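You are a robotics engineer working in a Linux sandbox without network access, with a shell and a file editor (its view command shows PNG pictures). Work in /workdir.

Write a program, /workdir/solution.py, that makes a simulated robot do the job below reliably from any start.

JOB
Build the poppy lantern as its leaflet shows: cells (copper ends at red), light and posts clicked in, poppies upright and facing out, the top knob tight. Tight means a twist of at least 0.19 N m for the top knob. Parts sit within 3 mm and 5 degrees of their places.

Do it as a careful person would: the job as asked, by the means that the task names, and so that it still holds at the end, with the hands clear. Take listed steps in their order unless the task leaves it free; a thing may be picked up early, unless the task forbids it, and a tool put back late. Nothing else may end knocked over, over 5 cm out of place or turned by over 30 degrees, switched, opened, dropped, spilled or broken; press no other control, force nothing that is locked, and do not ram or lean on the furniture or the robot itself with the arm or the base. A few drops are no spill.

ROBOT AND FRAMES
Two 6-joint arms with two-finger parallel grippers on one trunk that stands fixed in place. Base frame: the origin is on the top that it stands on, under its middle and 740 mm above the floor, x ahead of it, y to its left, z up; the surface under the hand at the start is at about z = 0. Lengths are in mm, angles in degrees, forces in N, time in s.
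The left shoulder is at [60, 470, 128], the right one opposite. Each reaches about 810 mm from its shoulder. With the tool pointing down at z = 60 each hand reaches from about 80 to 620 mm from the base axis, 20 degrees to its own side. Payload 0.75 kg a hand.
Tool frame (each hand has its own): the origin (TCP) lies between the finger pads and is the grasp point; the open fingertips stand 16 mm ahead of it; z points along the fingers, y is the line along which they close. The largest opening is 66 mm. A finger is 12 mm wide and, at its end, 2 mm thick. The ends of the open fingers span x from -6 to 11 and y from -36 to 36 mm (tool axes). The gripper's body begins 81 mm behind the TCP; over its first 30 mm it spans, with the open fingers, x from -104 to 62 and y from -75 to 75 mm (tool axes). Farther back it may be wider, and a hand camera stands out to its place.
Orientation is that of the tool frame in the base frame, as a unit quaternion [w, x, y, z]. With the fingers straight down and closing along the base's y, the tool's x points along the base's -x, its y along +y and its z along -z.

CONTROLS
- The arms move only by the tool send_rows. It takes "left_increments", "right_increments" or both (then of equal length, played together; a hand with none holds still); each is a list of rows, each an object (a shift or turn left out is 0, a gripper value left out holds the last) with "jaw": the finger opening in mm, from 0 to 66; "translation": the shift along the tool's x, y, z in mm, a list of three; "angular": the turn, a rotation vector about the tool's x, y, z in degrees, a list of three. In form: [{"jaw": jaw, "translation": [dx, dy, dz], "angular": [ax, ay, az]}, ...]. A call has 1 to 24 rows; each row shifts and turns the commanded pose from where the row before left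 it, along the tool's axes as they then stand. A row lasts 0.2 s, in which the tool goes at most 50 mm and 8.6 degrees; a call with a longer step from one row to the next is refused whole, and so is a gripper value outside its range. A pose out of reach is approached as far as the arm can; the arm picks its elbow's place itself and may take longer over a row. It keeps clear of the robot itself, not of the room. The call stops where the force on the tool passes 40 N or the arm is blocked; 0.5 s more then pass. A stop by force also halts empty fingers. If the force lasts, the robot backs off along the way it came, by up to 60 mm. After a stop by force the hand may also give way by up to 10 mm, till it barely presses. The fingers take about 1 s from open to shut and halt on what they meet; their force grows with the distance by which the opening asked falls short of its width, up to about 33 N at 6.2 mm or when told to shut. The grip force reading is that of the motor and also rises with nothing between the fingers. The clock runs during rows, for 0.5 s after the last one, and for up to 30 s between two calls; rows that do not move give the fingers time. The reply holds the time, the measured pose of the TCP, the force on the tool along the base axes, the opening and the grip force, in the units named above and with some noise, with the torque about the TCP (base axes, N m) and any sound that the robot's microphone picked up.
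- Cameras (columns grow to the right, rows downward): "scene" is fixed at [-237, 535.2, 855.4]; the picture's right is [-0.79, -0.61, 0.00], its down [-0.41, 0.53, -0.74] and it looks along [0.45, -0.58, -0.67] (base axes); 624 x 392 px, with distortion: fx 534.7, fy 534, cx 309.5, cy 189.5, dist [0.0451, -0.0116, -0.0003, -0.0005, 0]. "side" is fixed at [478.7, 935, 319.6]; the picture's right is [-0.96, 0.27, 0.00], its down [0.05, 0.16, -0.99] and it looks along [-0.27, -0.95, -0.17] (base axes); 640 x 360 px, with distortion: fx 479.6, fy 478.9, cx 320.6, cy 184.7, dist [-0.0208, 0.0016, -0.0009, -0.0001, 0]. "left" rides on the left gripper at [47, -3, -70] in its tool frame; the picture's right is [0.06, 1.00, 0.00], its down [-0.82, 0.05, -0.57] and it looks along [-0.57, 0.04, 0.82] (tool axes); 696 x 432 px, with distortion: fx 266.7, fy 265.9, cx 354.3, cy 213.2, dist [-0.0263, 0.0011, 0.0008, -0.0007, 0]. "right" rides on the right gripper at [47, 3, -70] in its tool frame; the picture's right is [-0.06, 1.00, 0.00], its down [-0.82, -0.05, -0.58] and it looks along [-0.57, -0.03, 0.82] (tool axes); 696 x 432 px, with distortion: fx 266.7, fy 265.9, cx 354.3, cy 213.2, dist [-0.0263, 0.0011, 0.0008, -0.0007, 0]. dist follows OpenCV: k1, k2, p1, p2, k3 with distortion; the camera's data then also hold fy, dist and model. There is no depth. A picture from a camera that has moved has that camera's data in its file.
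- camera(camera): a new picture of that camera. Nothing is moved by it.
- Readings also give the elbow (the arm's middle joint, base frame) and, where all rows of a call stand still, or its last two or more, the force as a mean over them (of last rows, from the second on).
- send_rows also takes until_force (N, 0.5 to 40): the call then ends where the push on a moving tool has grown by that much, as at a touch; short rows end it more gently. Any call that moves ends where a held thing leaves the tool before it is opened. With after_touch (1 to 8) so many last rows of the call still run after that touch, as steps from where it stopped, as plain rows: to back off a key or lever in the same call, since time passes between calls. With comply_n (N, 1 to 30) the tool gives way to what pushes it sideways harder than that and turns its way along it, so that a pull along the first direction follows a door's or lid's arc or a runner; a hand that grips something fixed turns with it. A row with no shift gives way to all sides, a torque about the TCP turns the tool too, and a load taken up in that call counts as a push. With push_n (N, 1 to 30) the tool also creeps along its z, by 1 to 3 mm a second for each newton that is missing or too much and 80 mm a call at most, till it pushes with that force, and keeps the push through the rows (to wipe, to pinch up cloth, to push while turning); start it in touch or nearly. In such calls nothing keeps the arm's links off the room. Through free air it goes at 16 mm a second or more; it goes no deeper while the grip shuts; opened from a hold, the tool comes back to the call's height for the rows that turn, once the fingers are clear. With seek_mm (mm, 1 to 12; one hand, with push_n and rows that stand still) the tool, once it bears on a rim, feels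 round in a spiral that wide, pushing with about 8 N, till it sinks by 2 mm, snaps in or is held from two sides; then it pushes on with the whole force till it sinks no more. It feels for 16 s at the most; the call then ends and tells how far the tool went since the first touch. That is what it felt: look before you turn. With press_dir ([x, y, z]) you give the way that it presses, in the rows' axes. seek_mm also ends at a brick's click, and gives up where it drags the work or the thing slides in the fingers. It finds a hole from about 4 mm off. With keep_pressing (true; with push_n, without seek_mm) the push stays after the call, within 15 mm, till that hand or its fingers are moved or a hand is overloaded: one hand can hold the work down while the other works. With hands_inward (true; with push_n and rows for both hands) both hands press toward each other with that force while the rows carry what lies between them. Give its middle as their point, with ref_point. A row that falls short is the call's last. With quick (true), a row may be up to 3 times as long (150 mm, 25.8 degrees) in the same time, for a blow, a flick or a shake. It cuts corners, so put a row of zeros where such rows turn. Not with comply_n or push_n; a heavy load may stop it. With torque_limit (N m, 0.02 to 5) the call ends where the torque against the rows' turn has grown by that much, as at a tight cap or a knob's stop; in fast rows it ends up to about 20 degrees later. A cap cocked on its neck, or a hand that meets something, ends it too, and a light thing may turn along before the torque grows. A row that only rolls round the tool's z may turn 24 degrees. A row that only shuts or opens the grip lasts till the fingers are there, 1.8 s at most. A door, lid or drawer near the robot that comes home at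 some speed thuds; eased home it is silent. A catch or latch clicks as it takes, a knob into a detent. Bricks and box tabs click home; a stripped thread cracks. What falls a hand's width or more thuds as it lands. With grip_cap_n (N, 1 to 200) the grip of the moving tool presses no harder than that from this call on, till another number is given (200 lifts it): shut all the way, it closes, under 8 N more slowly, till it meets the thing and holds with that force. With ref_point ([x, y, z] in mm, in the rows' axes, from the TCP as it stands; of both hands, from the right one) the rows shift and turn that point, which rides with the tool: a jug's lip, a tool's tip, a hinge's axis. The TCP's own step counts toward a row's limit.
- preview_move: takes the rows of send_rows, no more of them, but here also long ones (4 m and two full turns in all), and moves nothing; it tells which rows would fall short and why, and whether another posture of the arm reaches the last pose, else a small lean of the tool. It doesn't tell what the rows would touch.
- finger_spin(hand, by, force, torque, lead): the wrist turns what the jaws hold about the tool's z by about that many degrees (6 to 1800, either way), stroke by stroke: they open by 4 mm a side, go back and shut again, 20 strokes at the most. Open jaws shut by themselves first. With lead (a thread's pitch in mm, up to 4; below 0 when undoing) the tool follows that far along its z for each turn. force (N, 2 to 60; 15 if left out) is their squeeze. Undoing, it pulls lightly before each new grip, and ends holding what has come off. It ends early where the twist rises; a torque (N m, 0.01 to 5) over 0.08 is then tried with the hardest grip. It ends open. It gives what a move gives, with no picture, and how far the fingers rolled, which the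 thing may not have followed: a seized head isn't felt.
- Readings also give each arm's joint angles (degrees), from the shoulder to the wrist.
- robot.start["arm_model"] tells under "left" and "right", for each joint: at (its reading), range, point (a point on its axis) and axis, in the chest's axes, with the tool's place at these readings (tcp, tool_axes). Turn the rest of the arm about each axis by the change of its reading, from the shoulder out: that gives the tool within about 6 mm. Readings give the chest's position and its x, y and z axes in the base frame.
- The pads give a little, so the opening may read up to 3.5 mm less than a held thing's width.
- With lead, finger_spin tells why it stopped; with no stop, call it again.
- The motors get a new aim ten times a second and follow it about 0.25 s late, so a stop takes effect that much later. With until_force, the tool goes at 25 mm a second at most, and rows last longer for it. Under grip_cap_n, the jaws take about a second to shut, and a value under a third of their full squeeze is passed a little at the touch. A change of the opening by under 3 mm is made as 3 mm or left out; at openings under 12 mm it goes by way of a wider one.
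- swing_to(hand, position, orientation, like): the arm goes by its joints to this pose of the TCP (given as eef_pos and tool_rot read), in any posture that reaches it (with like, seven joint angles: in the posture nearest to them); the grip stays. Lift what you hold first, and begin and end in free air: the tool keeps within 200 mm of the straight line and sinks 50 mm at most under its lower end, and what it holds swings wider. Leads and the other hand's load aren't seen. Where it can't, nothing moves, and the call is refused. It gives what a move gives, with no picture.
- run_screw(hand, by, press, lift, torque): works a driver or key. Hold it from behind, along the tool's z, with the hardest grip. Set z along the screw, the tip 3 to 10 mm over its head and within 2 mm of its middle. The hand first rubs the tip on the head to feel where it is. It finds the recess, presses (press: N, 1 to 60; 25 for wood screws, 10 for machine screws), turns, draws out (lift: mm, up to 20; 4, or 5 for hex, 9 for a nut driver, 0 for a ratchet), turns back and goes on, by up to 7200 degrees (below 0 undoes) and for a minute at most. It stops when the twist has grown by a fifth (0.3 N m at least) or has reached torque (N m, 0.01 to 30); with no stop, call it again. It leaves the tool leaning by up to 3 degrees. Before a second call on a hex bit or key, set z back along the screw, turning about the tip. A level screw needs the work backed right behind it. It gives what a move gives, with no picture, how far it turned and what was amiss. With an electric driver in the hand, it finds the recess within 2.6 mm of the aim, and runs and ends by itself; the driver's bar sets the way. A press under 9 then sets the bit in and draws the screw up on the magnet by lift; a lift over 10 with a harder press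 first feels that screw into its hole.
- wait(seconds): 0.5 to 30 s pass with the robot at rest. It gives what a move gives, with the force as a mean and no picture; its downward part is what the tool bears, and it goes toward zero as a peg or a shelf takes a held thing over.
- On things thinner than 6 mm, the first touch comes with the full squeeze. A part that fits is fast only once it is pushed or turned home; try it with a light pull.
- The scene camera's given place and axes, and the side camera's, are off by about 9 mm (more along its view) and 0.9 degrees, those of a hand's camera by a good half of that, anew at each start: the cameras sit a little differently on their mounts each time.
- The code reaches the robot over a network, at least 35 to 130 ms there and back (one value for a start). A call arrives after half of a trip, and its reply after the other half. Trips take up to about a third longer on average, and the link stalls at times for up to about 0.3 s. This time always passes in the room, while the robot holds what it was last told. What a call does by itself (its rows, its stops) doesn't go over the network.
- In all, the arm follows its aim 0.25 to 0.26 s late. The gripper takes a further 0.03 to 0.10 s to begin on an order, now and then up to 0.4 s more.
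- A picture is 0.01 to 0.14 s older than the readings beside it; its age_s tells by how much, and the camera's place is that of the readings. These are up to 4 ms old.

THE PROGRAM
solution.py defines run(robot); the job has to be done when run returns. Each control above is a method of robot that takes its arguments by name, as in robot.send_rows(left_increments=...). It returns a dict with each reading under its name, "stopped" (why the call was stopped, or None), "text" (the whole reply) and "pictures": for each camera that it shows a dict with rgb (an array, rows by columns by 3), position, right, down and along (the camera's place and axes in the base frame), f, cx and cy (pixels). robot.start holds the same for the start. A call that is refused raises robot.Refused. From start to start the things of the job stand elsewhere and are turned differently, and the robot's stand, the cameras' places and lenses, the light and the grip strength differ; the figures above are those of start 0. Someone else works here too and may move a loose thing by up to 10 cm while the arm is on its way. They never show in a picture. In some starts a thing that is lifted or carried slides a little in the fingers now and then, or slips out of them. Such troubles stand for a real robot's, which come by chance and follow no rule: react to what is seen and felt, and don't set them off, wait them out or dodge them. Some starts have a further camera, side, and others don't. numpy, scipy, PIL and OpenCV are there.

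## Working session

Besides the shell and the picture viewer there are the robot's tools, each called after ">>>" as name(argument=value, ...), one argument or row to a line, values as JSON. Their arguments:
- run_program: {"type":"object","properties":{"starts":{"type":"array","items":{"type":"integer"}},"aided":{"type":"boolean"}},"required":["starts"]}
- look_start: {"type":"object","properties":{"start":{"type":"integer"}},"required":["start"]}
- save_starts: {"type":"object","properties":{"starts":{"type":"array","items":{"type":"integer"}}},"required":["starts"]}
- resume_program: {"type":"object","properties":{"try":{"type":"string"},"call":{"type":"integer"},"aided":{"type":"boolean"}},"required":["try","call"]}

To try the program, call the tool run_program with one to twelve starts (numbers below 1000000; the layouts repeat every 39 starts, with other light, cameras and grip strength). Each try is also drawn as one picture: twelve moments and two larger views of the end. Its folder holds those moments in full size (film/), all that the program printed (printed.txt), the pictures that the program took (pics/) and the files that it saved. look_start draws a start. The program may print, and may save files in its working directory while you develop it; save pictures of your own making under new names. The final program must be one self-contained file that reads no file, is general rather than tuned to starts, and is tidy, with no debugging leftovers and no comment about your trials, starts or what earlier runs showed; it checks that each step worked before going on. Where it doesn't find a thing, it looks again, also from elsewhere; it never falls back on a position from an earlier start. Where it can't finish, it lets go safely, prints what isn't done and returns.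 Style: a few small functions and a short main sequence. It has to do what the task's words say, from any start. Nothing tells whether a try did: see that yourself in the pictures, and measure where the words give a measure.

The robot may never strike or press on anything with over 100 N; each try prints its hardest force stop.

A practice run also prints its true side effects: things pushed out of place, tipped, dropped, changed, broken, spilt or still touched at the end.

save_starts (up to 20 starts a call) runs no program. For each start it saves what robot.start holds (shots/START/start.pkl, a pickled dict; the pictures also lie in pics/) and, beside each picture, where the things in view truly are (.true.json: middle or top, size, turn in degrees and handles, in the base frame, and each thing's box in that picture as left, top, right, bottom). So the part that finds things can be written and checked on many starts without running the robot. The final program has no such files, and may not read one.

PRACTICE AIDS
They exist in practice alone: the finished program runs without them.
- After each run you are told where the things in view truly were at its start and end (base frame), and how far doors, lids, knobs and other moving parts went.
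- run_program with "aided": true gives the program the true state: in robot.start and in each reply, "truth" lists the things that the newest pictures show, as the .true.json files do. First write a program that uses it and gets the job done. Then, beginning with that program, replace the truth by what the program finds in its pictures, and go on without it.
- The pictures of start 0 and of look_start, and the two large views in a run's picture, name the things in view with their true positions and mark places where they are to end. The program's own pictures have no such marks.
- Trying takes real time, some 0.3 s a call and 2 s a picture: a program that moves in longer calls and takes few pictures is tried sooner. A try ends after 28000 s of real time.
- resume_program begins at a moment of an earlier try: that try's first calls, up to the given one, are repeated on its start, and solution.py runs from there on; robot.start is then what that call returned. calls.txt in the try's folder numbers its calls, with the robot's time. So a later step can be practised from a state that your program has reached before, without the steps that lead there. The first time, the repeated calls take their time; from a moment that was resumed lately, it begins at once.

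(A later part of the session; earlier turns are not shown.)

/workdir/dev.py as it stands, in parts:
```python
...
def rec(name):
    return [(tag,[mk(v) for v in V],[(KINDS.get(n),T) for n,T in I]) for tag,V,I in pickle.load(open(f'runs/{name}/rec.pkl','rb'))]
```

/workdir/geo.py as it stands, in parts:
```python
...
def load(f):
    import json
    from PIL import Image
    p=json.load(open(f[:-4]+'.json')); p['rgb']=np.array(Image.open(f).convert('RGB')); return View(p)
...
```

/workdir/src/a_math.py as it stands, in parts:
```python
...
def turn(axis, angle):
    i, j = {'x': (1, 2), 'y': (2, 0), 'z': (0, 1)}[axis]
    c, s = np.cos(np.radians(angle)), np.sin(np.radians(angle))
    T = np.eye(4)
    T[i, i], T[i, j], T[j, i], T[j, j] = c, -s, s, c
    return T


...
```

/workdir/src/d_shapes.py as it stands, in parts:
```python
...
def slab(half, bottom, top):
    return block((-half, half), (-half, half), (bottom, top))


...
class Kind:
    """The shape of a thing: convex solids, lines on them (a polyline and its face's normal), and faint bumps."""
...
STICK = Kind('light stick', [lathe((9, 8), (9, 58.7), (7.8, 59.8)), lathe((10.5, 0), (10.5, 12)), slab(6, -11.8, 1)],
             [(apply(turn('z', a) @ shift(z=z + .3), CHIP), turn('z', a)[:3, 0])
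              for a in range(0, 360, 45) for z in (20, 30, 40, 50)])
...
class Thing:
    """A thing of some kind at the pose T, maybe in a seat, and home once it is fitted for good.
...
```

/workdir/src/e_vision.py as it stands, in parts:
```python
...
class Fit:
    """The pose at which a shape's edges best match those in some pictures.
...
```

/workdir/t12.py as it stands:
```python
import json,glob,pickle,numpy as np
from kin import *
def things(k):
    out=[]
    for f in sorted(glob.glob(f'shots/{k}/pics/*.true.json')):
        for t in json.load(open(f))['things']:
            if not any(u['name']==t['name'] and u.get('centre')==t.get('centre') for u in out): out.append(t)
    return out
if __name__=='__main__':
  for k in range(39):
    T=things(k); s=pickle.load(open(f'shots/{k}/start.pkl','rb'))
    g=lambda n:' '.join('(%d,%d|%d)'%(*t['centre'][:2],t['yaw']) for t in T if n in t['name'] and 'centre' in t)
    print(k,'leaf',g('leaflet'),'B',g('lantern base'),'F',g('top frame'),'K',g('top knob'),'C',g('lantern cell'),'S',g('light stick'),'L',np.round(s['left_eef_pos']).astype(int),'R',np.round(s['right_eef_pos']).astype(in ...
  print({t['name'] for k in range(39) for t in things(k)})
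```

```bash
cd /workdir && cat src/j_build.py src/x_dev.py; cat pr.sh zs.sh ed.py
```

```text
# ---------------------------------------------------------------- handling

TIGHT = .36  # the wrist's reading, friction included, at which the knob's twist is well over 0.19 N m
SLIDES = [shift(*FINGERTIP) @ shift(x, 0, z) @ turn('y', angle) @ inv(shift(*FINGERTIP))
          for x, z, angle in block((-9, -3, 3, 9), (-10, -4, 2, 8, 14), range(-45, 46, 9))]


def state(arm, ref):  #dev
    r = arm.reply; h = arm.hand  #dev
    return untwist(arm.T @ inv(ref))[3:], arm.T[:3, 3] - ref[:3, 3], 'F', np.array(r[h + '_wrist_force']), 'w', arm.width, r[h + '_gripper_force']  #dev


def holds(arm, kind):
    return PARTS[kind].width / 3 < arm.width < PARTS[kind].width + 4


def apart(a, b, distance, angle):
    step = untwist(inv(a) @ b)
    return norm(step[:3]) > distance or norm(step[3:]) > angle


def leeway(thing):
    """The ways in which a thing may have shifted between the flat pads, as twists in its own frame."""
    pads = inv(thing.grip) @ shift(*FINGERTIP)
    slides = [untwist(pads @ twist(v) @ inv(pads)) for v in np.diag([2, .2, 2, .3, 2.5, .3])]
    return np.array(slides + [(0, 0, 0, 0, 0, PARTS[thing.kind].spin)])


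def fit_grip(thing, views, blockers):
    """The fit of a held thing, which may have slid far in the fingers; the hand's own picture is the last."""
    kind, tool, ways = thing.kind, views[-1].tool, leeway(thing)
    guesses = [tool @ thing.grip @ turn('z', spin) for spin in ((-15, 0, 15) if kind is STICK else (0,))]
    fit = best_fit(kind, guesses, ways, views, blockers, shaken=4, slack=.15)
    log('  grip', fit.score, fit.seen, untwist(inv(tool @ thing.grip) @ fit.T))  #dev
    if fit.score < .6 or len(views) > 1:
        rough = [Fit(kind, tool @ slide @ thing.grip, 1.5 * ways, views, blockers, (10,), .15) for slide in SLIDES]
        rough = sorted(rough, key=lambda fit: -fit.merit)[:12]
        wide = best_fit(kind, [fit.T for fit in rough], ways, views, blockers, shaken=1, slack=.15)
        if wide.merit > 1.1 * fit.merit: log('  slid?', wide.score, wide.seen, untwist(inv(tool @ thing.grip) @ wide.T))  #dev
        fit = wide if wide.merit > 1.1 * fit.merit else fit
    return Fit(kind, fit.T, np.full(6, .6), views, blockers, (2.5, 2.5), .15)


def hook_cell(arm, T, copper):
    """Dips the cell's blue end in and draws it to its contact, so that the copper end clears its own.

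    copper is the level direction of the copper end; returns the tool pose to go down to.
    """
    arm.plumb(shift(*copper) @ T, 10)
    along = 1
    for _ in range(3):
        gap = (arm.T - T)[:3, 3] @ copper + 1
        if gap > 0:
            along -= min(3, gap + .7)
            arm.plumb(shift(*along * copper) @ T, 10)
        log('  hook', gap, along, *state(arm, T))  #dev
    return shift(*along * copper) @ T


def lower(arm, T, start, clicks=False):
    """Goes down step by step from that height over the tool pose T, till the load clicks or is borne."""
    z, arm.clicked = start, False
    while not arm.clicked and arm.height(T) > (-4 if clicks else -9) and arm.height(T) - z < 20:
        z -= 10 if 15 < z < start - 17 else 3
        arm.plumb(T, z)
        log('  z', z, *state(arm, T))  #dev
        height = arm.height(T)
        if arm.support > (27 if clicks and height < 7.5 else 17 if 8 < height < start - 17 else 11):
            break


def push_home(arm, T, start, press):
    """Lowers the load into its seat, which the tool pose T stands for; tells whether it got there."""
    clicks = press == CLICK
    lower(arm, T, start, clicks)
    for _ in range(2):
        if press and not arm.clicked and arm.height(T) > (-4 if clicks else 3.5):
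            if not arm.adrift:
                arm.plumb(T, arm.height(T) - 1.5)
            arm.feel(press)
            log('  seek', *state(arm, T))  #dev
    if not arm.adrift:
        arm.plumb(T, arm.height(T) - 1)
    return arm.clicked if clicks else -9 < arm.height(T) < 3.5


def twist_tight(arm):
    """Turns the held knob down its stud, stroke by stroke, till it is tight."""
    for _ in range(16):
        while arm.q[5] < 128:
            arm.roll(22 if arm.torque < .13 else 4)
            if arm.torque > .1: log('  roll', arm.q[5], arm.goal[5] - arm.q[5], arm.torque, arm.width, arm.support)  #dev
            if arm.torque >= TIGHT:
                arm.roll(-2)
                return
        arm.jaw(PARTS[KNOB].opening)
        arm.roll(-270)
        arm.jaw(0)
        log('  stroke', arm.T[:3, 3], arm.width, arm.support)  #dev
        if not holds(arm, KNOB):
            raise Trouble('the knob has come off its stud')
    raise Trouble('the knob does not get tight')


class Builder(Bench):
    """Takes parts to their seats."""
    last, tight = None, False

    def see(self, thing, views, scale=1.):
        if not self.locate(thing, views, scale):
            keep('lost', views, [thing])  #dev
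            if thing.kind in COUNTS and not thing.home:
                self.things.remove(thing)
            raise Trouble(f'the {thing.kind.name} is not where it was')

    def grasp(self, arm, thing, G):
        """Shuts the fingers on a thing and returns the tool's pose; None if it lies too differently for the grasp G."""
        part, before = PARTS[thing.kind], thing.T
        G = inv(topside(thing)) @ G
        arm.jaw(part.opening)
        self.go(arm, shift(z=HOVER) @ thing.T @ topside(thing) @ G)
        views = [arm.look()]
        if thing.seat and thing.seat.carrier:
            self.locate(thing.seat.carrier, views)
        self.see(thing, views)
        if thing.kind in (CELL, PANE): log('  facing', facing(thing, views, self.besides(thing)))  #dev
        thing.orient(facing(thing, views, self.besides(thing)))
        if apart(before, thing.T, 12, 25 if thing.kind is STICK else 15):
            return None
        arm.settle(shift(z=part.dip) @ thing.T @ topside(thing) @ G, FINGERTIP, .8)
        self.see(thing, views + [arm.look()], .5)
        keep('pick', views + [arm.view], [thing])  #dev
        T = thing.T @ topside(thing) @ G
        arm.plumb(T, 0, 5)
        log('  down', *state(arm, T))  #dev
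        arm.jaw(0)
        log('  shut', *state(arm, T))  #dev
        if not holds(arm, thing.kind):
            raise Trouble(f'the fingers missed the {thing.kind.name}')
        return T

    def pick(self, arm, thing, G):
        T = self.grasp(arm, thing, G)
        if T is not None:
            self.things.remove(thing)
            centred = T @ twist(untwist(inv(T) @ arm.T) * (1, 0, 1, 0, 1, 0))
            depth = thing.seat.depth if thing.seat else 0
            arm.load, thing.grip, thing.seat = thing, inv(centred) @ thing.T, None
            arm.rise(T, depth + 30)
            log('  up', *state(arm, shift(z=depth + 30) @ T))  #dev
            self.check_grip(arm, [arm.look()])

    def check_grip(self, arm, views):
        """Finds how the load sits in the hand, whose own picture is the last; tells whether it was seen."""
        thing = arm.load
        if not holds(arm, thing.kind):
            raise Trouble(f'the {thing.kind.name} has slipped out')
        fit = fit_grip(thing, views, self.blockers(thing))
        log('  fine', fit.score, fit.seen, untwist(inv(views[-1].tool @ thing.grip) @ fit.T))  #dev
        if fit.score > .55:
            thing.T, thing.grip = fit.T, inv(arm.T) @ fit.T
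            if thing.kind in (CELL, PANE): log('  facing', facing(thing, views, self.blockers(thing)))  #dev
            thing.orient(facing(thing, views, self.blockers(thing)))
        keep('grip', views, [Thing(thing.kind, fit.T)])  #dev
        return fit.score > .55

    def watch(self, arm, seat):
        """The other arm's picture of the load and its seat, from where it tells most, if that arm gets near enough."""
        other, load = self.other(arm), arm.load
        subjects = [(load.kind, arm.T @ load.grip, leeway(load), self.blockers(load, other)),
                    (self.shape(seat.carrier), seat.carrier.T, FLAT, self.blockers(seat.carrier, other))]

        def worth(T, q):
            of_load, of_carrier = (other.view.moved(T).worth(*subject) for subject in subjects)
            return 2 * of_load + of_carrier - travel(q, other.q) / 100

        choice = self.viewpoints(other, apply(seat.T, (0, 0, seat.depth + 24)), 50, (190, 330), (40, 80), (10, 35))
        for T, _ in sorted(choice, key=lambda c: -worth(*c))[:4]:
            if self.go(other, T, yields=False):
                return [other.peek()]
        return []

    def sight(self, arm, seat):
        """Measures the seat's carrier and the load in the same pictures; tells whether the load was seen."""
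        carrier = seat.carrier
        views = self.watch(arm, seat) + [arm.look()]
        keep('sight', views, [carrier, *self.riders(carrier)])  #dev
        self.see(carrier, views)
        shape, blockers = self.shape(carrier), self.blockers(carrier)
        for view in views:
            fit = Fit(shape, carrier.T, (.7, .7, .7, .25, .25, .25), [view], blockers, (4, 2.5), .01)
            log('  anchor', view.arm.hand, fit.score, fit.seen, untwist(inv(carrier.T) @ fit.T))  #dev
            if fit.score > .5:
                view.T, view.tool = carrier.T @ inv(fit.T) @ view.T, carrier.T @ inv(fit.T) @ view.tool
        return self.check_grip(arm, views)

    def insert(self, arm, seat, twin):
        """Tries to put the load into a seat on a carrier; returns the tool's pose there, or None."""
        thing, planned = arm.load, seat.T @ twin @ inv(arm.load.grip)
        if not self.sight(arm, seat) or apart(planned, seat.T @ twin @ inv(thing.grip), 12, 6):
            log('REPLAN')  #dev
            return None
        T = shift(*self.rng.uniform(-.8, .8, 2) * min(1, thing.tries)) @ seat.T @ twin @ inv(thing.grip)
        start, copper = seat.depth + 2.5, seat.T[:3, 0] * (1, 1, 0) * (thing.kind is CELL)
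        arm.settle(shift(*copper + start * UP) @ T, apply(thing.grip, (0, 0, thing.kind.bottom)), .4)
        if thing.kind is CELL:
            T, start = hook_cell(arm, T, copper), 10
        if push_home(arm, T, start, PARTS[thing.kind].press * (seat.carrier.kind is BASE)):
            return T
        if thing.kind is KNOB and arm.height(T) < 8:  # lifting it off the stud would lift the roof
            return T
        log('BLOCKED')  #dev
        keep('blocked', [self.other(arm).look(), arm.look()], [Thing(thing.kind, arm.T @ thing.grip), seat.carrier])  #dev
        arm.rise(T, seat.depth + 25)
        return None

    def set_down(self, arm, seat, twin):
        T = seat.T @ twin @ inv(arm.load.grip)
        arm.settle(shift(z=seat.depth) @ T, FINGERTIP, 2)
        lower(arm, T, seat.depth)
        return T

    def let_go(self, arm, T, width):
        arm.jaw(width)
        log('  open', *state(arm, T))  #dev
        arm.rise(T @ turn('z', arm.q[5] - inverse(arm.hand, T)[5]), HOVER)

    def place(self, arm, seat, twin):
        """Tries to put the load into a seat; tells whether it has let go of it there."""
        thing = arm.load
        self.go(arm, shift(z=seat.depth + 25) @ seat.T @ twin @ inv(thing.grip))
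        T = (self.insert if seat.carrier else self.set_down)(arm, seat, twin)
        if T is None:
            thing.tries += 1
            return False
        arm.load, thing.grip, thing.T, thing.seat, thing.tries = None, None, seat.T, seat, 0
        self.things.append(thing)
        self.let_go(arm, T, PARTS[thing.kind].opening)
        return True

    def sits(self, arm, thing):
        """Tells by new pictures whether a part that has no click lies right in its seat."""
        views = [self.other(arm).look(), arm.look()]
        self.locate(thing.seat.carrier, views)
        if not self.locate(thing, views):
            self.see(thing, self.circle(arm, thing.middle + (thing.kind.half[2] + 5) * UP, 3))
        log('  placed', 1, 1, untwist(inv(thing.seat.T) @ thing.T))  #dev
        keep('placed', views, [thing, *self.of_kind(BASE)])  #dev
        return thing.kind is KNOB or not apart(thing.seat.T, thing.T, 3.5, 4)

    def advance(self, kind):
        """Moves one part of a kind on: into the lantern, or to a place where it can be grasped better."""
        held = [arm.load for arm in self.arms if arm.load]
        loose = sorted((t for t in self.of_kind(kind) if not t.home), key=lambda t: norm(t.middle - SHOULDER['right']))
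        if not held + loose:
            raise Trouble(f'a {kind.name} was not found')
        self.last = thing = min(held + loose, key=lambda t: t is not self.last and t not in held)
        seats = self.empty_seats(kind, (BASE,), thing)
        arm, G, seat, twin = Planner(self, thing).plan(seats)
        if not held:
            log('PICK', thing.kind.name, arm.hand, 'lean', np.degrees(np.arccos(-(thing.T @ G)[2, 2])), seat in seats, 'call', self.robot.n)  #dev
            self.pick(arm, thing, G)
        elif log('PLACE lean', np.degrees(np.arccos(-(seat.T @ twin @ inv(thing.grip))[2, 2])), seat in seats, 'call', self.robot.n): pass  #dev
        elif self.place(arm, seat, twin) and seat in seats:
            thing.home = PARTS[kind].press == CLICK or self.sits(arm, thing)
            thing.T = seat.T if thing.home else thing.T

    def tighten(self):
        """Grasps the knob on its stud along its axis and turns it tight."""
        knob, = self.of_kind(KNOB)
        planner = Planner(self, knob)
        options = planner.options(knob.T, 0, [(arm, k) for arm, k in planner.holds if planner.grasps[k][2, 2] < -.99])
        if not options:
            raise Trouble('no grasp takes the knob')
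        (arm, k), (_, twin) = min(options.items(), key=lambda option: option[1][0])
        log('PICK', 'tighten', arm.hand, 'lean', 0, True, 'call', self.robot.n)  #dev
        self.go(self.other(arm), PARK[self.other(arm).hand], yields=False)
        T = self.grasp(arm, knob, twin @ planner.grasps[k])
        if T is not None:
            twist_tight(arm)
            self.tight = True
            self.let_go(arm, T, PARTS[KNOB].opening)

    def back_off(self):
        """Opens the hands that have no load, and lifts both."""
        for arm in self.arms:
            arm.note(self.robot.wait(seconds=1))
            arm.load = arm.load if arm.load and holds(arm, arm.load.kind) else None
            if not arm.load and arm.width < 35:
                arm.jaw(arm.width + 11)
            if arm.T[2, 3] < 220:
                arm.glide([Space(arm, self.things).raised(arm.q, 110 if arm.load else 50)], 8)
            if arm.adrift:
                arm.resync()

    def persist(self, step, done, limit):
        """Repeats a step till it is done; after a setback, first finds out how things stand."""
        unsure, self.setbacks = False, 0
        for _ in range(limit):
            try:
                if unsure:
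                    self.back_off()
                    self.rescan()
                    unsure = False
                if done():
                    return
                checkpoint(self)  #dev
                step()
            except (Trouble, self.robot.Refused) as trouble:
                print(f'Setback: {trouble}.')
                unsure, self.setbacks = True, self.setbacks + 1
                if self.setbacks > 6:
                    break
        raise Trouble('too many tries have failed')

    def missing(self, kind):
        return COUNTS[kind] - sum(t.home for t in self.of_kind(kind))

    def fit_all(self, kind):
        self.persist(lambda: self.advance(kind), lambda: not self.missing(kind), 8 * COUNTS[kind] + 24)

    def put_away(self):
        """Sets down what a hand still holds."""
        for arm in self.arms:
            if arm.load:
                self.place(arm, *Planner(self, arm.load).plan([])[2:])


def run(robot):
    builder = Builder(robot)
    try:
        builder.survey()
        for kind in COUNTS:
            builder.fit_all(kind)
        builder.persist(builder.tighten, lambda: builder.tight, 8)
    except (Trouble, robot.Refused) as trouble:
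        print(f'Giving up: {trouble}.')
    try:
        builder.persist(builder.put_away, lambda: not any(arm.load for arm in builder.arms), 6)
        builder.park()
    except (Trouble, robot.Refused) as trouble:
        print(f'The hands may not be clear: {trouble}.')
    undone = [f'{builder.missing(kind)} {kind.name} not fitted' for kind in COUNTS if builder.missing(kind)]
    undone += [] if builder.tight else ['knob not tight']
    print('Not done: ' + ', '.join(undone) + '.' if undone else 'Done: the lantern is built.')
import pickle, time, traceback, io, os, sys
np.set_printoptions(suppress=True, linewidth=250, precision=2)
REC = []; NOTES = []
def log(*a):
    s = ' '.join(str(np.round(x, 2) if isinstance(x, (float, np.floating)) else x) for x in a)
    print(' '.join(s.replace('[ ', '[').replace('[ ', '[').replace('[ ', '[').split()).rjust(0) if not s.startswith(' ') else ' ' + ' '.join(s.split()).replace('[ ', '['), flush=True)
class Spy:
    def __init__(s, robot): s.robot, s.start, s.Refused, s.n, s.known, s.where, s.tcp = robot, robot.start, robot.Refused, 0, set(robot.start), {}, {}; s.track(robot.start)
    def track(s, r):
        for h in 'left', 'right':
            if h + '_eef_pos' in r: s.tcp[h] = np.array(r[h + '_eef_pos'])
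        for t in r.get('truth') or []:
            if 'centre' not in t or t['name'].split()[-1] not in 'base pane frame roof cell stick post knob rack stand'.split(): continue
            c = np.array(t['centre'], float); old = s.where.setdefault(t['name'], []); full = len(old) >= {'poppy pane': 4, 'grooved post': 4, 'lantern cell': 2}.get(t['name'], 1)
            d = min((norm(c - o) for o in old), default=1e3)
            if d > 8:
                if full and min(norm(c - p) for p in s.tcp.values()) > 110: log('TRUTH moved', t['name'], min(old, key=lambda o: norm(c - o)), '->', c, 'tilt', t['tilt'], 'call', s.n)
                old.append(c)
    def __getattr__(s, name):
        def call(**k):
            r = getattr(s.robot, name)(**k); s.n += 1; s.last = r
            if name == 'camera': s.track(r)
            else: s.track({a: b for a, b in r.items() if a != 'truth'})
            extra = {a: b for a, b in r.items() if a not in s.known and a not in ('truth', 'taken') and 'allow a turn' not in a and 'mean force' not in a and not a.startswith('stopped in')}
            if extra or r.get('stopped'): log('   CALL', s.n, name, str(r.get("stopped"))[:60] + str(r.get("stopped"))[115:260], *extra.values())
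            return r
        return call
def keep(tag, views, items):
    REC.append((tag, [(cv2.imencode('.png', v.rgb)[1], v.arm.hand, v.T.copy(), v.tool.copy(), v.focus, v.centre, v.dist, v.arm.width, v.arm.wood, v.arm.mount, [(k.name, g) for k, g in v.load]) for v in views], [(t.kind.name, t.T.copy()) for t in items]))
ALL = {k.name: k for k in list(globals().values()) if isinstance(k, Kind)}
STATES = {}
def checkpoint(B):
    pack = lambda t: t and dict(kind=t.kind.name, T=t.T, grip=t.grip, home=t.home, front=t.front, tries=t.tries, seat=t.seat and (t.seat.carrier and t.seat.carrier.kind.name, t.seat.place, t.seat.depth))
    STATES[B.robot.n] = dict(things=[pack(t) for t in B.things], arms=[dict(offsets=a.offsets, mount=a.mount, wood=a.wood, aim=a.aim, lead=a.lead, adrift=a.adrift, load=pack(a.load)) for a in B.arms])
def restore(B, st):
    def unpack(d):
        if d is None: return None
        t = Thing(ALL[d['kind']], d['T'], d['seat']); t.grip, t.home, t.front, t.tries = d['grip'], d['home'], d.get('front', .5), d.get('tries', 0); return t
    B.things = [unpack(d) for d in st['things']]
    for t in B.things:
        if t.seat: t.seat = Seat(t.seat[0] and B.of_kind(ALL[t.seat[0]])[0], *t.seat[1:])
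    for a, d in zip(B.arms, st['arms']): a.__dict__.update(d, load=unpack(d['load']))
    for a in B.arms: a.look()
job = run
def run(robot):
    spy = Spy(robot)
    try: main(spy)
    except Exception: traceback.print_exc(file=sys.stdout)
    pickle.dump(REC, open('rec.pkl', 'wb')); pickle.dump(STATES, open('states.pkl', 'wb'))
    for _ in range(30): print(' ' * 90)
#!/bin/bash
# pr.sh RUN : one line per pick/place
python - "$@" <<'P'
import sys,re
for r in sys.argv[1:]:
    out='== '+r
    for l in open(f'/workdir/runs/{r}/printed.txt'):
        n=[float(x) for x in re.findall(r'-?\d+\.?\d*',l)]; w=l.split()
        if not w: continue
        if w[0]=='PICK': out+=' |%d %s %s%d'%(n[-1],w[1][:5],w[-7+1][:1] if 0 else ('L' if ' left ' in l else 'R'),n[0])+('' if 'True' in l else '~')
        elif w[0]=='PLACE': out+=' >%d'%n[0]+('' if 'True' in l else '~')
        elif w[0] in('locate','fine','placed') and n[0]>.62 and max(map(abs,n[2:5]))<2.5 and max(map(abs,n[5:8]))<4: pass
        elif w[0] in('locate','fine','placed','wide','slid?'): out+=' %s%d'%({'locate':w[1][0],'fine':'g','placed':'P','wide':'W','slid?':'S'}[w[0]],100*n[0])+('(%.0f,%.0f)'%(max(map(abs,n[2:5])),max(map(abs,n[5:8]))) if max(map(abs,n[2:5]))>2.5 or max(map(abs,n[5:8]))>4 else '')
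        elif w[0]=='seek': out+=' seek%.0f'%n[5]
        elif w[0]=='open': out+=' @%.0f'%n[5]
        elif w[0]=='facing': out+=' f%d'%(100*n[0]) if n[0]<.1 else ''
        elif w[0]=='stroke': out+='.'
        elif w[0]=='roll' and n[2]>.3: out+=' M%.2f'%n[2]
        elif w[0]=='CALL' and ('snap' in l or 'click' in l): out+=' *'
        elif w[0]=='CALL' and ('sank' in l or w[3]=='None' and w[4].startswith('[')): pass
        elif w[0] in('CALL','TRUTH','Setback:','BLOCKED','REPLAN','Giving','The','Traceback','KNOB','Not','Done') or 'Error' in w[0] or 'Trouble' in w[0]: out+=' <'+l.strip()[:150]+'>'
    print(out)
P
#!/bin/bash
# zs.sh RUN kind : descents as z/height/Fz
awk -v k="$2" '/^PICK/{on=($2==k)} on' /workdir/runs/$1/printed.txt | python -c "
import sys,re
out=''
for l in sys.stdin:
    n=[float(x) for x in re.findall(r'-?\d+\.?\d*',l)]; w=l.split()
    if not w: continue
    if w[0] in('PLACE','BLOCKED'): out+=('\n' if w[0]=='PLACE' else ' B\n')
    elif w[0]=='z': out+=' %d/%.0f/%.0f'%(n[0],n[6],n[9])+('(%.1f,%.1f)'%(n[4],n[5]) if n[9]>9 else '')
    elif w[0]=='seek': out+=' SEEK/%.0f/%.0f'%(n[5],n[8])
    elif 'snap' in l or 'click' in l: out+=' *'
print(out)"
def sub(p, *pairs):
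    s=open(p).read()
    for a,b in pairs:
        assert s.count(a)==1,(p,a,s.count(a))
        s=s.replace(a,b)
    open(p,'w').write(s)
```

```bash
cd /workdir && ls runs | tail -8; ls runs/025_start7 | head -20; ls runs/025_start7/pics | wc -l; ls runs/025_start7/pics | tail -4; ls runs/025_start7/film; python - <<'E'
import json,glob
f=sorted(glob.glob('/workdir/shots/0/pics/*.true.json'))[0]
for t in json.load(open(f)) if isinstance(json.load(open(f)),list) else json.load(open(f)).values():
    if 'cell' in str(t): print(str(t)[:600])
E
cat t57.py; cat t60.py; du -sh runs; df -h /workdir | tail -1
```

```text
024_start7
024_start9
025_start10
025_start13
025_start2
025_start6
025_start7
025_start9
calls.txt
film
film.png
pics
printed.txt
rec.pkl
solution.py
states.pkl
320
857_right.json
857_right.png
860_right.json
860_right.png
00_0s.png
01_47s.png
02_95s.png
03_196s.png
04_278s.png
05_446s.png
06_645s.png
07_976s.png
08_1144s.png
09_1411s.png
10_1647s.png
11_1960s.png
[{'name': 'lantern base', 'centre': [229.0, -102.0, 21.0], 'size': [124.0, 124.0, 41.0], 'yaw': -97.0, 'tilt': 0, 'foot_top_z': [0.0, 41.0]}, {'name': 'poppy pane', 'centre': [135.0, 119.0, 52.0], 'size': [82.0, 3.0, 92.0], 'yaw': -124.0, 'tilt': 3, 'foot_top_z': [6.0, 99.0]}, {'name': 'poppy pane', 'centre': [165.0, 98.0, 52.0], 'size': [82.0, 3.0, 92.0], 'yaw': -124.0, 'tilt': 3, 'foot_top_z': [6.0, 99.0]}, {'name': 'poppy pane', 'centre': [199.0, 75.0, 52.0], 'size': [82.0, 3.0, 92.0], 'yaw': -124.0, 'tilt': 3, 'foot_top_z': [6.0, 99.0]}, {'name': 'poppy pane', 'centre': [229.0, 55.0, 52.0]
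from dev import *
for run in sys.argv[1:]:
    R=[r for r in rec(run) if r[0]=='sight']; tag,V,I=R[3]; B=I[0][1]; out=[]
    for y in -26,26:
        f=best_fit(CELL,[B@shift(0,y,36)@turn('y',a) for a in(-7,-3,0,3)],(1,1,1.5,.01,4,2),V,[Thing(*i) for i in I if i[0] is not CELL]); d=untwist(inv(B@shift(0,y,36))@f.T); out+=['%.2f'%f.score,d]
    print(run,*out)
st=pickle.load(open('runs/025_start13/states.pkl','rb')); print(sorted(st)[-6:])
from dev import *
FOOT=Kind('foot',[slab(6,-11.8,0)],step=1)
BODY=Kind('b',STICK.solids[:2])
for run in sys.argv[1:]:
    R=rec(run); out=[]; gaps=[]
    for tag,V,I in R:
        if tag=='blocked':
            gaps.append('%s %.0f'%(I[0][0].name[:4],ball_gap(*(placed(v.tool,hand_balls(v.width)) for v in V))))
        if tag in('pick','grip') and I[0][0] is STICK:
            T=I[0][1]; e=[]
            for v in V:
                bl=[Thing(BODY,T)]+[Thing(w.fingers,w.tool) for w in V if w is not v and tag=='grip']; v.load=[]
                a,b=(Fit(FOOT,T@turn('z',s),(.3,.3,.3,.1,.1,4),[v],bl,(2.5,2),.1) for s in(0,45))
                e.append('%.1f'%(a.merit-b.merit))
            out.append(tag[0]+','.join(e))
    print(run[2:],*out,'|',*gaps)
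3.2G	runs
/dev/vda        252G  5.0G   77G   7% /
```

```bash
cd /workdir && ./zs.sh 025_start7 cell; ./zs.sh 025_start2 cell; ./zs.sh 025_start9 cell; cat dev.py | head -70
```

```text
 7/6/4 4/5/6 1/2/8 -2/1/10(-0.6,-3.4) * -5/-2/10(-0.7,-3.4)
 7/6/5 4/4/8 1/3/7 -2/1/9 -5/-1/12(0.3,-3.0) * -8/-3/11(0.5,-2.8)

 7/6/4 4/4/5 1/2/7 -2/1/10(-0.1,-3.5) -5/-2/11(-0.1,-3.5) * -8/-3/11(-0.4,-3.2)
 7/5/2 4/4/6 1/4/10(0.5,-4.5) -2/3/10(0.7,-4.2) -5/1/13(1.2,-3.6) * -8/-2/17(1.2,-2.9)

 7/6/4 4/5/7 1/4/9 -2/2/12(-0.3,-2.8) * -5/-1/12(-0.5,-2.6)
 7/5/3 4/4/6 1/1/9 -2/0/10(-2.2,-2.5) -5/-1/13(-2.3,-2.3) * -8/-3/13(-2.1,-2.0)
# dev helpers: import the modules of src/ as one namespace
import glob,pickle,time,sys
log=lambda *a: None
keep=checkpoint=log
exec(''.join(open(f).read() for f in sorted(glob.glob('/workdir/src/[a-w]_*.py'))))
np.set_printoptions(suppress=True,linewidth=200,precision=2)
from geo import gam,save,grid
from t12 import things as true_things
class Rb:
    def __init__(s,start): s.start=start
def run15(k):
    st,log=pickle.load(open(f'runs/015_start{k}/log.pkl','rb')); arms={h:Arm(Rb(st),h) for h in('right','left')}
    V=[]
    for tag,h,p,r,tr in log:
        v=View(arms[h],p); v.tag=tag; V.append(v)
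    T={}
    for l in [st['truth']]+[l[4] for l in log]:
        for t in l or []:
            if 'centre' in t:
                g=T.setdefault(t['name'],[]); g[:]=[u for u in g if norm(np.subtract(u['centre'],t['centre']))>12]+[t]
    return arms,V,T
S15=[1,3,8,11,13,16,17,20,22,24,26,27]
def draw(v,items,c=None,rad=None,out=400,g=.7,things=()):
    """overlay of (kind,T) items; crop about the world point c"""
    if c is None: s=out/696; p=np.array([347.5,215.5]); W,H=out,int(432*s)
    else:
        C=apply(inv(v.T),c); p=v.pixels(C)[0]; s=out/(2*rad*v.focus[0]/max(C[2],20)); W=H=out
    im=gam(cv2.warpAffine(v.rgb,np.array([[-s,0,W/2+s*p[0]],[0,-s,H/2+s*p[1]]]),(W,H),flags=cv2.INTER_CUBIC),g)
    for n,(kind,T) in enumerate(items):
        oth=[Thing(a,b) for a,b in items if b is not T]+list(things)
        for q in v.outline(kind,T,oth)[0]: cv2.circle(im,tuple(((np.array([W,H])/2-s*(q-p))*16).astype(int).tolist()),12,[(0,255,0),(0,255,255),(255,255,0),(255,0,255)][n%4],-1,cv2.LINE_AA,4)
    return im
def from_truth(T):
    out=[]
    for name,L in T.items():
        for t in L:
            name=t['name']; c=np.array(t['centre'],float); Y=turn('z',t['yaw']); P=shift(*c)@Y
            if name=='lantern base': out.append(Thing(BASE,P@shift(z=-c[2])))
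            elif name=='top frame': out.append(Thing(FRAME,P@shift(z=-24)))
            elif name=='lantern roof': out.append(Thing(ROOF,P@shift(z=-c[2])))
            elif name=='top knob': out.append(Thing(KNOB,P@shift(z=-15)))
            elif name=='grooved post': out.append(Thing(POST,P@shift(z=-46)))
            elif name=='poppy pane': out.append(Thing(PANE,P@turn('z',-90)@shift(z=-46)))
            elif name=='lantern cell': out.append(Thing(CELL,P))
            elif name=='light stick': out.append(Thing(STICK,P@turn('y',t['tilt'])@shift(z=-24)))
    ps=[t for t in out if t.kind is POST]
    if len(ps)==4:
        c=np.mean([t.T[:3,3] for t in ps],0); d=max(ps,key=lambda t:t.T[1,3]).T[:3,3]-c
        out.append(Thing(STAND,shift(c[0],c[1])@turn('z',heading(d)-90)))
    ps=[t for t in out if t.kind is PANE]
    if len(ps)==4:
        c=np.mean([t.T[:3,3] for t in ps],0); out.append(Thing(RACK,shift(c[0],c[1])@turn('z',heading(ps[0].T[:3,0]))))
    return out
def cal15(k):
    arms,V,T=run15(k); x=pickle.load(open('v/cal15.pkl','rb'))[k]
    for h,y in(('right',x[:12]),('left',x[12:24])): arms[h].offsets=y[:6]; arms[h].mount=MOUNT[h]@twist(y[6:])
    for v in V: v.place()
    return arms,V,from_truth(T)
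KINDS={k.name:k for k in (BASE,CELL,STICK,POST,PANE,FRAME,ROOF,KNOB,STAND,RACK)}
class _A: pass
def mk(v):
    w=View.__new__(View); w.rgb=cv2.imdecode(v[0],1); w.arm=_A(); w.arm.hand,w.T,w.tool,w.focus,w.centre,w.dist,wd,w.arm.wood,w.arm.mount=v[1:10]; w.fingers=hand_kind(round(wd)); w.width=wd; w.load=v[10] and [(KINDS[n],g) for n,g in v[10]] if len(v)>10 else []; return w
def rec(name):
    return [(tag,[mk(v) for v in V],[(KINDS.get(n),T) for n,T in I]) for tag,V,I in pickle.load(open(f'runs/{name}/rec.pkl','rb'))]
```

```bash
cd /workdir && ./pr.sh 025_start10 025_start7 025_start9 | sed 's/<TRUTH[^>]*>[^>]*>//g'; cat t28.py; tail -40 runs/025_start6/printed.txt | head -12
```

```text
== 025_start10 |67 cell R10 f0 >7 * @-3 |99 cell R21  f0 >6 * @-1 |128 light R41~  >43~ @-2 |150 light R46 l72(1,9) g67(1,17) >45 g56(0,17) <REPLAN> >45 g56 * @-4 |187 post R0  s71(4,1) >0 * @-5 |223 post R0  >0 * seek-1 @-1 |247 post R0   >1 * seek-2 @-2 |281 post R0  >0 * seek0 @0 |313 pane L3  r56 W57(3,2) p61 W64 f0 g73(3,0) f0 >0 @-2 |358 pane L15 p72(4,2) f0 p60  g75(3,2) f0 >16 g72(5,2) <BLOCKED> >15 @2 |425 pane L15 r51 W62(7,0) p60(3,0) W62(3,0) f0 f0 >12~ r68(3,0) g74(4,2) @-4 |462 pane L14 r62 p70(5,3) f0 g76(5,3) f0 >12~ g71(4,3) @-1 |491 pane L15 r54 W54 p68(4,3) f0 g74(4,2) f0 >13~ r60(4,1) W69(5,1) S75(3,2) g75(3,2) @-1 |525 pane L15 f0 g72(6,3) f0 >12~ r68(3,1) g72(5,4) @-1 |554 pane L15 r60 W61 f0  g73(4,1) f0 >14 g74(4,1) @-0 |601 pane L3~ r70(3,1) p67(3,7) f0 f0 >1~ <BLOCKED> >1~ r74(4,0) @-2 |653 pane R29 p62(4,3) f0  f0 >29 @1 p75(3,2) P100(3,2) |695 top R0 >0 @0 |725 roof R0 >0 b61 W61 @-2 |759 knob L15 g52 >14 g62(1,4) @-2 |790 tight R0........ M0.31 M0.37 @-6
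== 025_start7 |65 cell R22 f0 >5 * @-5 |102 cell R1  f0 >6 * @-4 |137 light R11~  l66(3,3) g56 >13~ @-1 |159 light R31 l36(1,11) W56(6,20) l60 g60 >60 seek9 seek9 <BLOCKED> >60 S63(4,4) g61(4,4) seek11 seek10 <BLOCKED> >61 g62 seek11 seek9 <BLOCKED> >36~ @1 |247 light R31 l45(7,8) W44(13,11) <Setback: the light stick is not where it was.> r60 W59 <Setback: a light stick was not found.> r60 W61 |288 light R32 l60 W59(4,2) >60 g60 * seek-2 @-2 |321 post R0  >0 * seek-2 @-2 |350 post R0  >1 * seek-1 @-1 |379 post R0  >0 * seek-0 @-1 |408 post R0  >0  * @-2 |442 pane R15  r56 W55(4,1) p75(4,3) f0 g75(4,2) f0 >16 g70(3,2) <BLOCKED> >14 <BLOCKED> >15 @1 |516 pane R15 r60(6,1) W60(6,1) p61(4,0) W75 f0 g71(3,2) f0 >13 @-2 |561 pane L15 r61 W64(9,3) p55 W71 f0 f0 >15 @-4 |614 pane L30~ r61 W61 p65(6,1) f0 f0 >30~ r56(4,2) W66(6,0) @-4 |648 pane R15 p77(3,2) f0 g73(6,3) f0 >18 g72(5,3) @1 |692 top R0 t62 g61 >0 @-2 |722 roof R0 >1 g62 @-1 |759 knob R15 k67(3,3) g62 >14 @0 |792 tight R0........ M0.35 M0.37 @-5
== 025_start9 |66 cell R0 f0 >7 * @-3 |98 cell R21  f0 >6 * @-4 |132 light R1  >90 b69(3,1) * seek-2 @-2 |162 post R0  >0 * seek-3 @-2 |191 post R0  >0 seek8 seek6 <BLOCKED> >0 S73(7,1) g73(7,1) seek8 seek5 <BLOCKED> >2 S70(7,4) g70(7,4) * @-3 |271 post R0  >0 * seek1 @1 |299 post R0  s75(3,0) >0 seek10 seek9 <BLOCKED> >0 g71(4,2) * @-0 |347 pane L15 r59 W61 f0 g75(3,1) f0 >16 @-0 |394 pane L15 p76(3,2) f0 f0 >14 <BLOCKED> >15 @-1 |467 pane L44 r68(3,1) f0 f0 >43 @-3 |516 pane L2~ p67(3,0) f0  f0 >1~ r74(3,1) @-1 |551 pane L44 f0 f0 >44 g70(3,0) @-1 |599 top R0 >0 @-1 |633 roof R0 >0 @-1 |672 knob R14 k67(3,5) >13 @-0 |701 tight R0........ M0.31 M0.38 @-3
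from dev import *
import sys
for k in map(int,sys.argv[1:]):
    st=pickle.load(open(f'shots/{k}/start.pkl','rb')); B=Bench(Rb(st)); B.things=from_truth({str(i):[t] for i,t in enumerate(true_things(k)) if "centre" in t})+[Thing(WALL,shift(y=-580)),Thing(BEYOND,np.eye(4))]
    xm=max(t.middle[0]+(65 if t.kind in(ROOF,FRAME) else 15) for t in B.things if t.kind in(ROOF,FRAME,KNOB)); 
    B.things.append(Thing(LEAFLET,shift(max(490,xm+5),-80)@turn('y',25)))
    for t in B.of_kind(PANE):
        if t.T[0,0]>0: t.T=t.T@QUARTERS[2]
    for t in B.of_kind(CELL):
        if t.T[2,3]>8: t.T[2,3]=max(t.T[2,3],14)
    out=[]; t0=time.time()
    for kind in CELL,STICK,POST,PANE,FRAME,ROOF,KNOB:
        loose=B.of_kind(kind); o=[]
        for n in range(12):
            if not loose: break
            t=min(loose,key=lambda t:(t.seat is None,norm(t.T[:3,3]-SHOULDER['right']))); seats=B.empty_seats(kind,(BASE,),t)
            P=Planner(B,t)
            try: arm,G,seat,twin=P.plan(seats)
            except Trouble: o.append('XXX'); loose.remove(t); B.things.remove(t); B.things.append(Thing(kind,seats[0].T)); continue
            t.T=seat.T; t.seat=seat; fin=seat in seats
            if P.total>13 or not fin: o.append(f"{arm.hand[0]}{'' if fin else '>'}{P.total:.0f}")
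            if fin: loose.remove(t)
        if o: out+=[kind.name.split()[-1],*o]
    print(k,' '.join(out),end=' | ',flush=True)
Giving up: the right arm has no free way.
Not done: 2 cell not fitted, 1 light stick not fitted, 4 post not fitted, 4 pane not fitted, 1 top frame not fitted, 1 roof not fitted, 1 knob not fitted, knob not tight.
                                                                                          
                                                                                          
                                                                                          
                                                                                          
                                                                                          
                                                                                          
                                                                                          
                                                                                          
                                                                                          
                                                                                          
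```

```bash
cd /workdir && cp -r src src_bak025 && cat > t61.py <<'E'
from dev import *
FOOT=Kind('foot',[slab(6,-11.8,0)],step=1)
FOOT2=Kind('foot',STICK.solids[1:],step=1)
BODY=Kind('b',STICK.solids[:2])
for run in sys.argv[1:]:
    R=rec(run); out=[]
    for tag,V,I in R:
        if tag in('pick','grip') and I[0][0] is STICK:
            T=I[0][1]; e=[]
            for v in V: v.load=[]
            hands=[Thing(w.fingers,w.tool) for w in V[-1:] if tag=='grip']
            a,b=(Fit(FOOT,T@turn('z',s),(.3,.3,.3,.1,.1,4),V,hands+[Thing(BODY,T)],(2.5,2),.1) for s in(0,45))
            c,d=(Fit(FOOT2,T@turn('z',s),(.3,.3,.3,.1,.1,4),V,hands,(2.5,2),.1) for s in(0,45))
            out.append(tag[0]+'%d:%.1f/%.1f'%(len(V),a.merit-b.merit,c.merit-d.merit))
    print(run[2:],*out)
E
export OMP_NUM_THREADS=1; python t61.py $(ls runs | grep -E '^02[45]_' | grep -v 025_start6) 2>&1 | tail -20
```

```text
4_start1 p2:2.5/2.1 g1:2.6/2.2 p2:-0.0/-0.4 g1:0.0/-0.0 g2:1.1/0.3
4_start10 p2:2.9/1.4
4_start12
4_start13 p2:2.5/1.1 g1:2.4/1.3 g2:3.1/1.6
4_start2
4_start4 p2:2.5/1.5 g1:0.0/0.0 g2:1.4/0.3
4_start5 p2:0.6/0.3 g1:0.0/0.0 g2:0.0/0.0
4_start6 p2:1.9/0.6 g1:-0.5/-0.2 g2:-0.3/-0.1 g2:0.1/-0.2 g2:0.2/-0.1 g2:-0.2/-0.1 g2:-0.3/-0.1 g2:-0.7/-0.3 g2:-0.5/-0.6 g2:0.3/0.3 g2:0.1/0.1 g2:0.1/0.1 g2:0.1/-0.0 g2:0.2/0.1
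Traceback (most recent call last):
  File "/workdir/t61.py", line 6, in <module>
    R=rec(run); out=[]
  File "/workdir/dev.py", line 64, in rec
    return [(tag,[mk(v) for v in V],[(KINDS.get(n),T) for n,T in I]) for tag,V,I in pickle.load(open(f'runs/{name}/rec.pkl','rb'))]
                                                                                                ~~~~^^^^^^^^^^^^^^^^^^^^^^^^^^^^^
FileNotFoundError: [Errno 2] No such file or directory: 'runs/024_start7/rec.pkl'
```

```bash
cd /workdir && export OMP_NUM_THREADS=1; python t61.py 024_start9 025_start2 025_start7 025_start9 025_start10 025_start13 2>&1 | tail -20; ./pr.sh 024_start6 024_start1 | cut -c1-900
```

```text
4_start9
5_start2 p2:1.5/1.6 g1:0.2/0.8 g2:0.9/0.9
5_start7 p2:1.8/0.2 g1:1.9/0.2 p2:-2.0/-0.6 g1:-1.2/-0.5 g2:-1.8/-0.6 g2:-2.1/-0.8 g2:-1.3/-0.6 p2:1.7/0.6 g1:1.0/0.3 g2:1.6/0.6
5_start9 p2:3.3/2.3 g1:2.6/1.8 g2:2.3/1.4
5_start10 p2:2.1/1.3 g1:2.4/1.0 p2:1.4/0.4 g1:0.0/0.0 g2:1.9/0.5 g2:1.7/0.6
5_start13 p2:2.3/1.2 g1:2.0/1.1 g2:3.0/1.3
== 024_start6 |67 cell R11 >1 * @-3 |99 cell R22 >0 * @-4 |130 light R29 S39(10,10) g42(2,4) >59 S40(7,11) g35(3,2) S43(12,11) g42(12,11) S40(13,11) g36(2,5) S41(14,12) g44(14,12) <Setback: the light stick does not go in.> >59 S41(13,12) g28(3,47) S36(12,11) g34(3,6) S41(7,11) g38(7,11) S40(13,11) g35(3,3) <Setback: the light stick does not go in.> >60 S42(12,9) g43(12,9) S44(10,12) g46(10,12) S44(12,9) g46(12,9) S42(10,11) g43(10,11) <Setback: the light stick does not go in.> <Traceback (most recent call last):> <<run_path>.Trouble: a light stick could not be fitted>
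== 024_start1 |65 cell R21 >0 * @0 |96 cell R1 >0 * @-1 |129 light R2~ >1~ @-2 P50(4,3) |148 light R46 l64(5,21) g75(1,5) >44 g63(0,52) * @-2 |182 post R0 >1 * seek-1 @-1 |210 post R0 >0 * seek-0 @-1 |238 post R0 <TRUTH moved parts stand [242. -383. 10.] -> [234. -385. 10.] tilt 0 call 249> >0 * @-3 |273 post R0 s75(3,0) >0 * seek-0 @-0 |301 pane R3 >0 @-2 |346 pane R3 >0 @-3 P77(3,0) |394 pane R2 p65(5,1) >0 @-2 |438 pane R2 p71(3,1) g73(5,2) >1 g71(3,2) @1 |482 top R0 >0 @-1 |513 roof R0 >0 b0 W0 <Setback: the base is not where it was.> >0 b0 W0 <Setback: the base is not where it was.> >0 b0 W0 <Setback: the base is not where it was.> <Traceback (most recent call last):> <<run_path>.Trouble: a roof could not be fitted>
```

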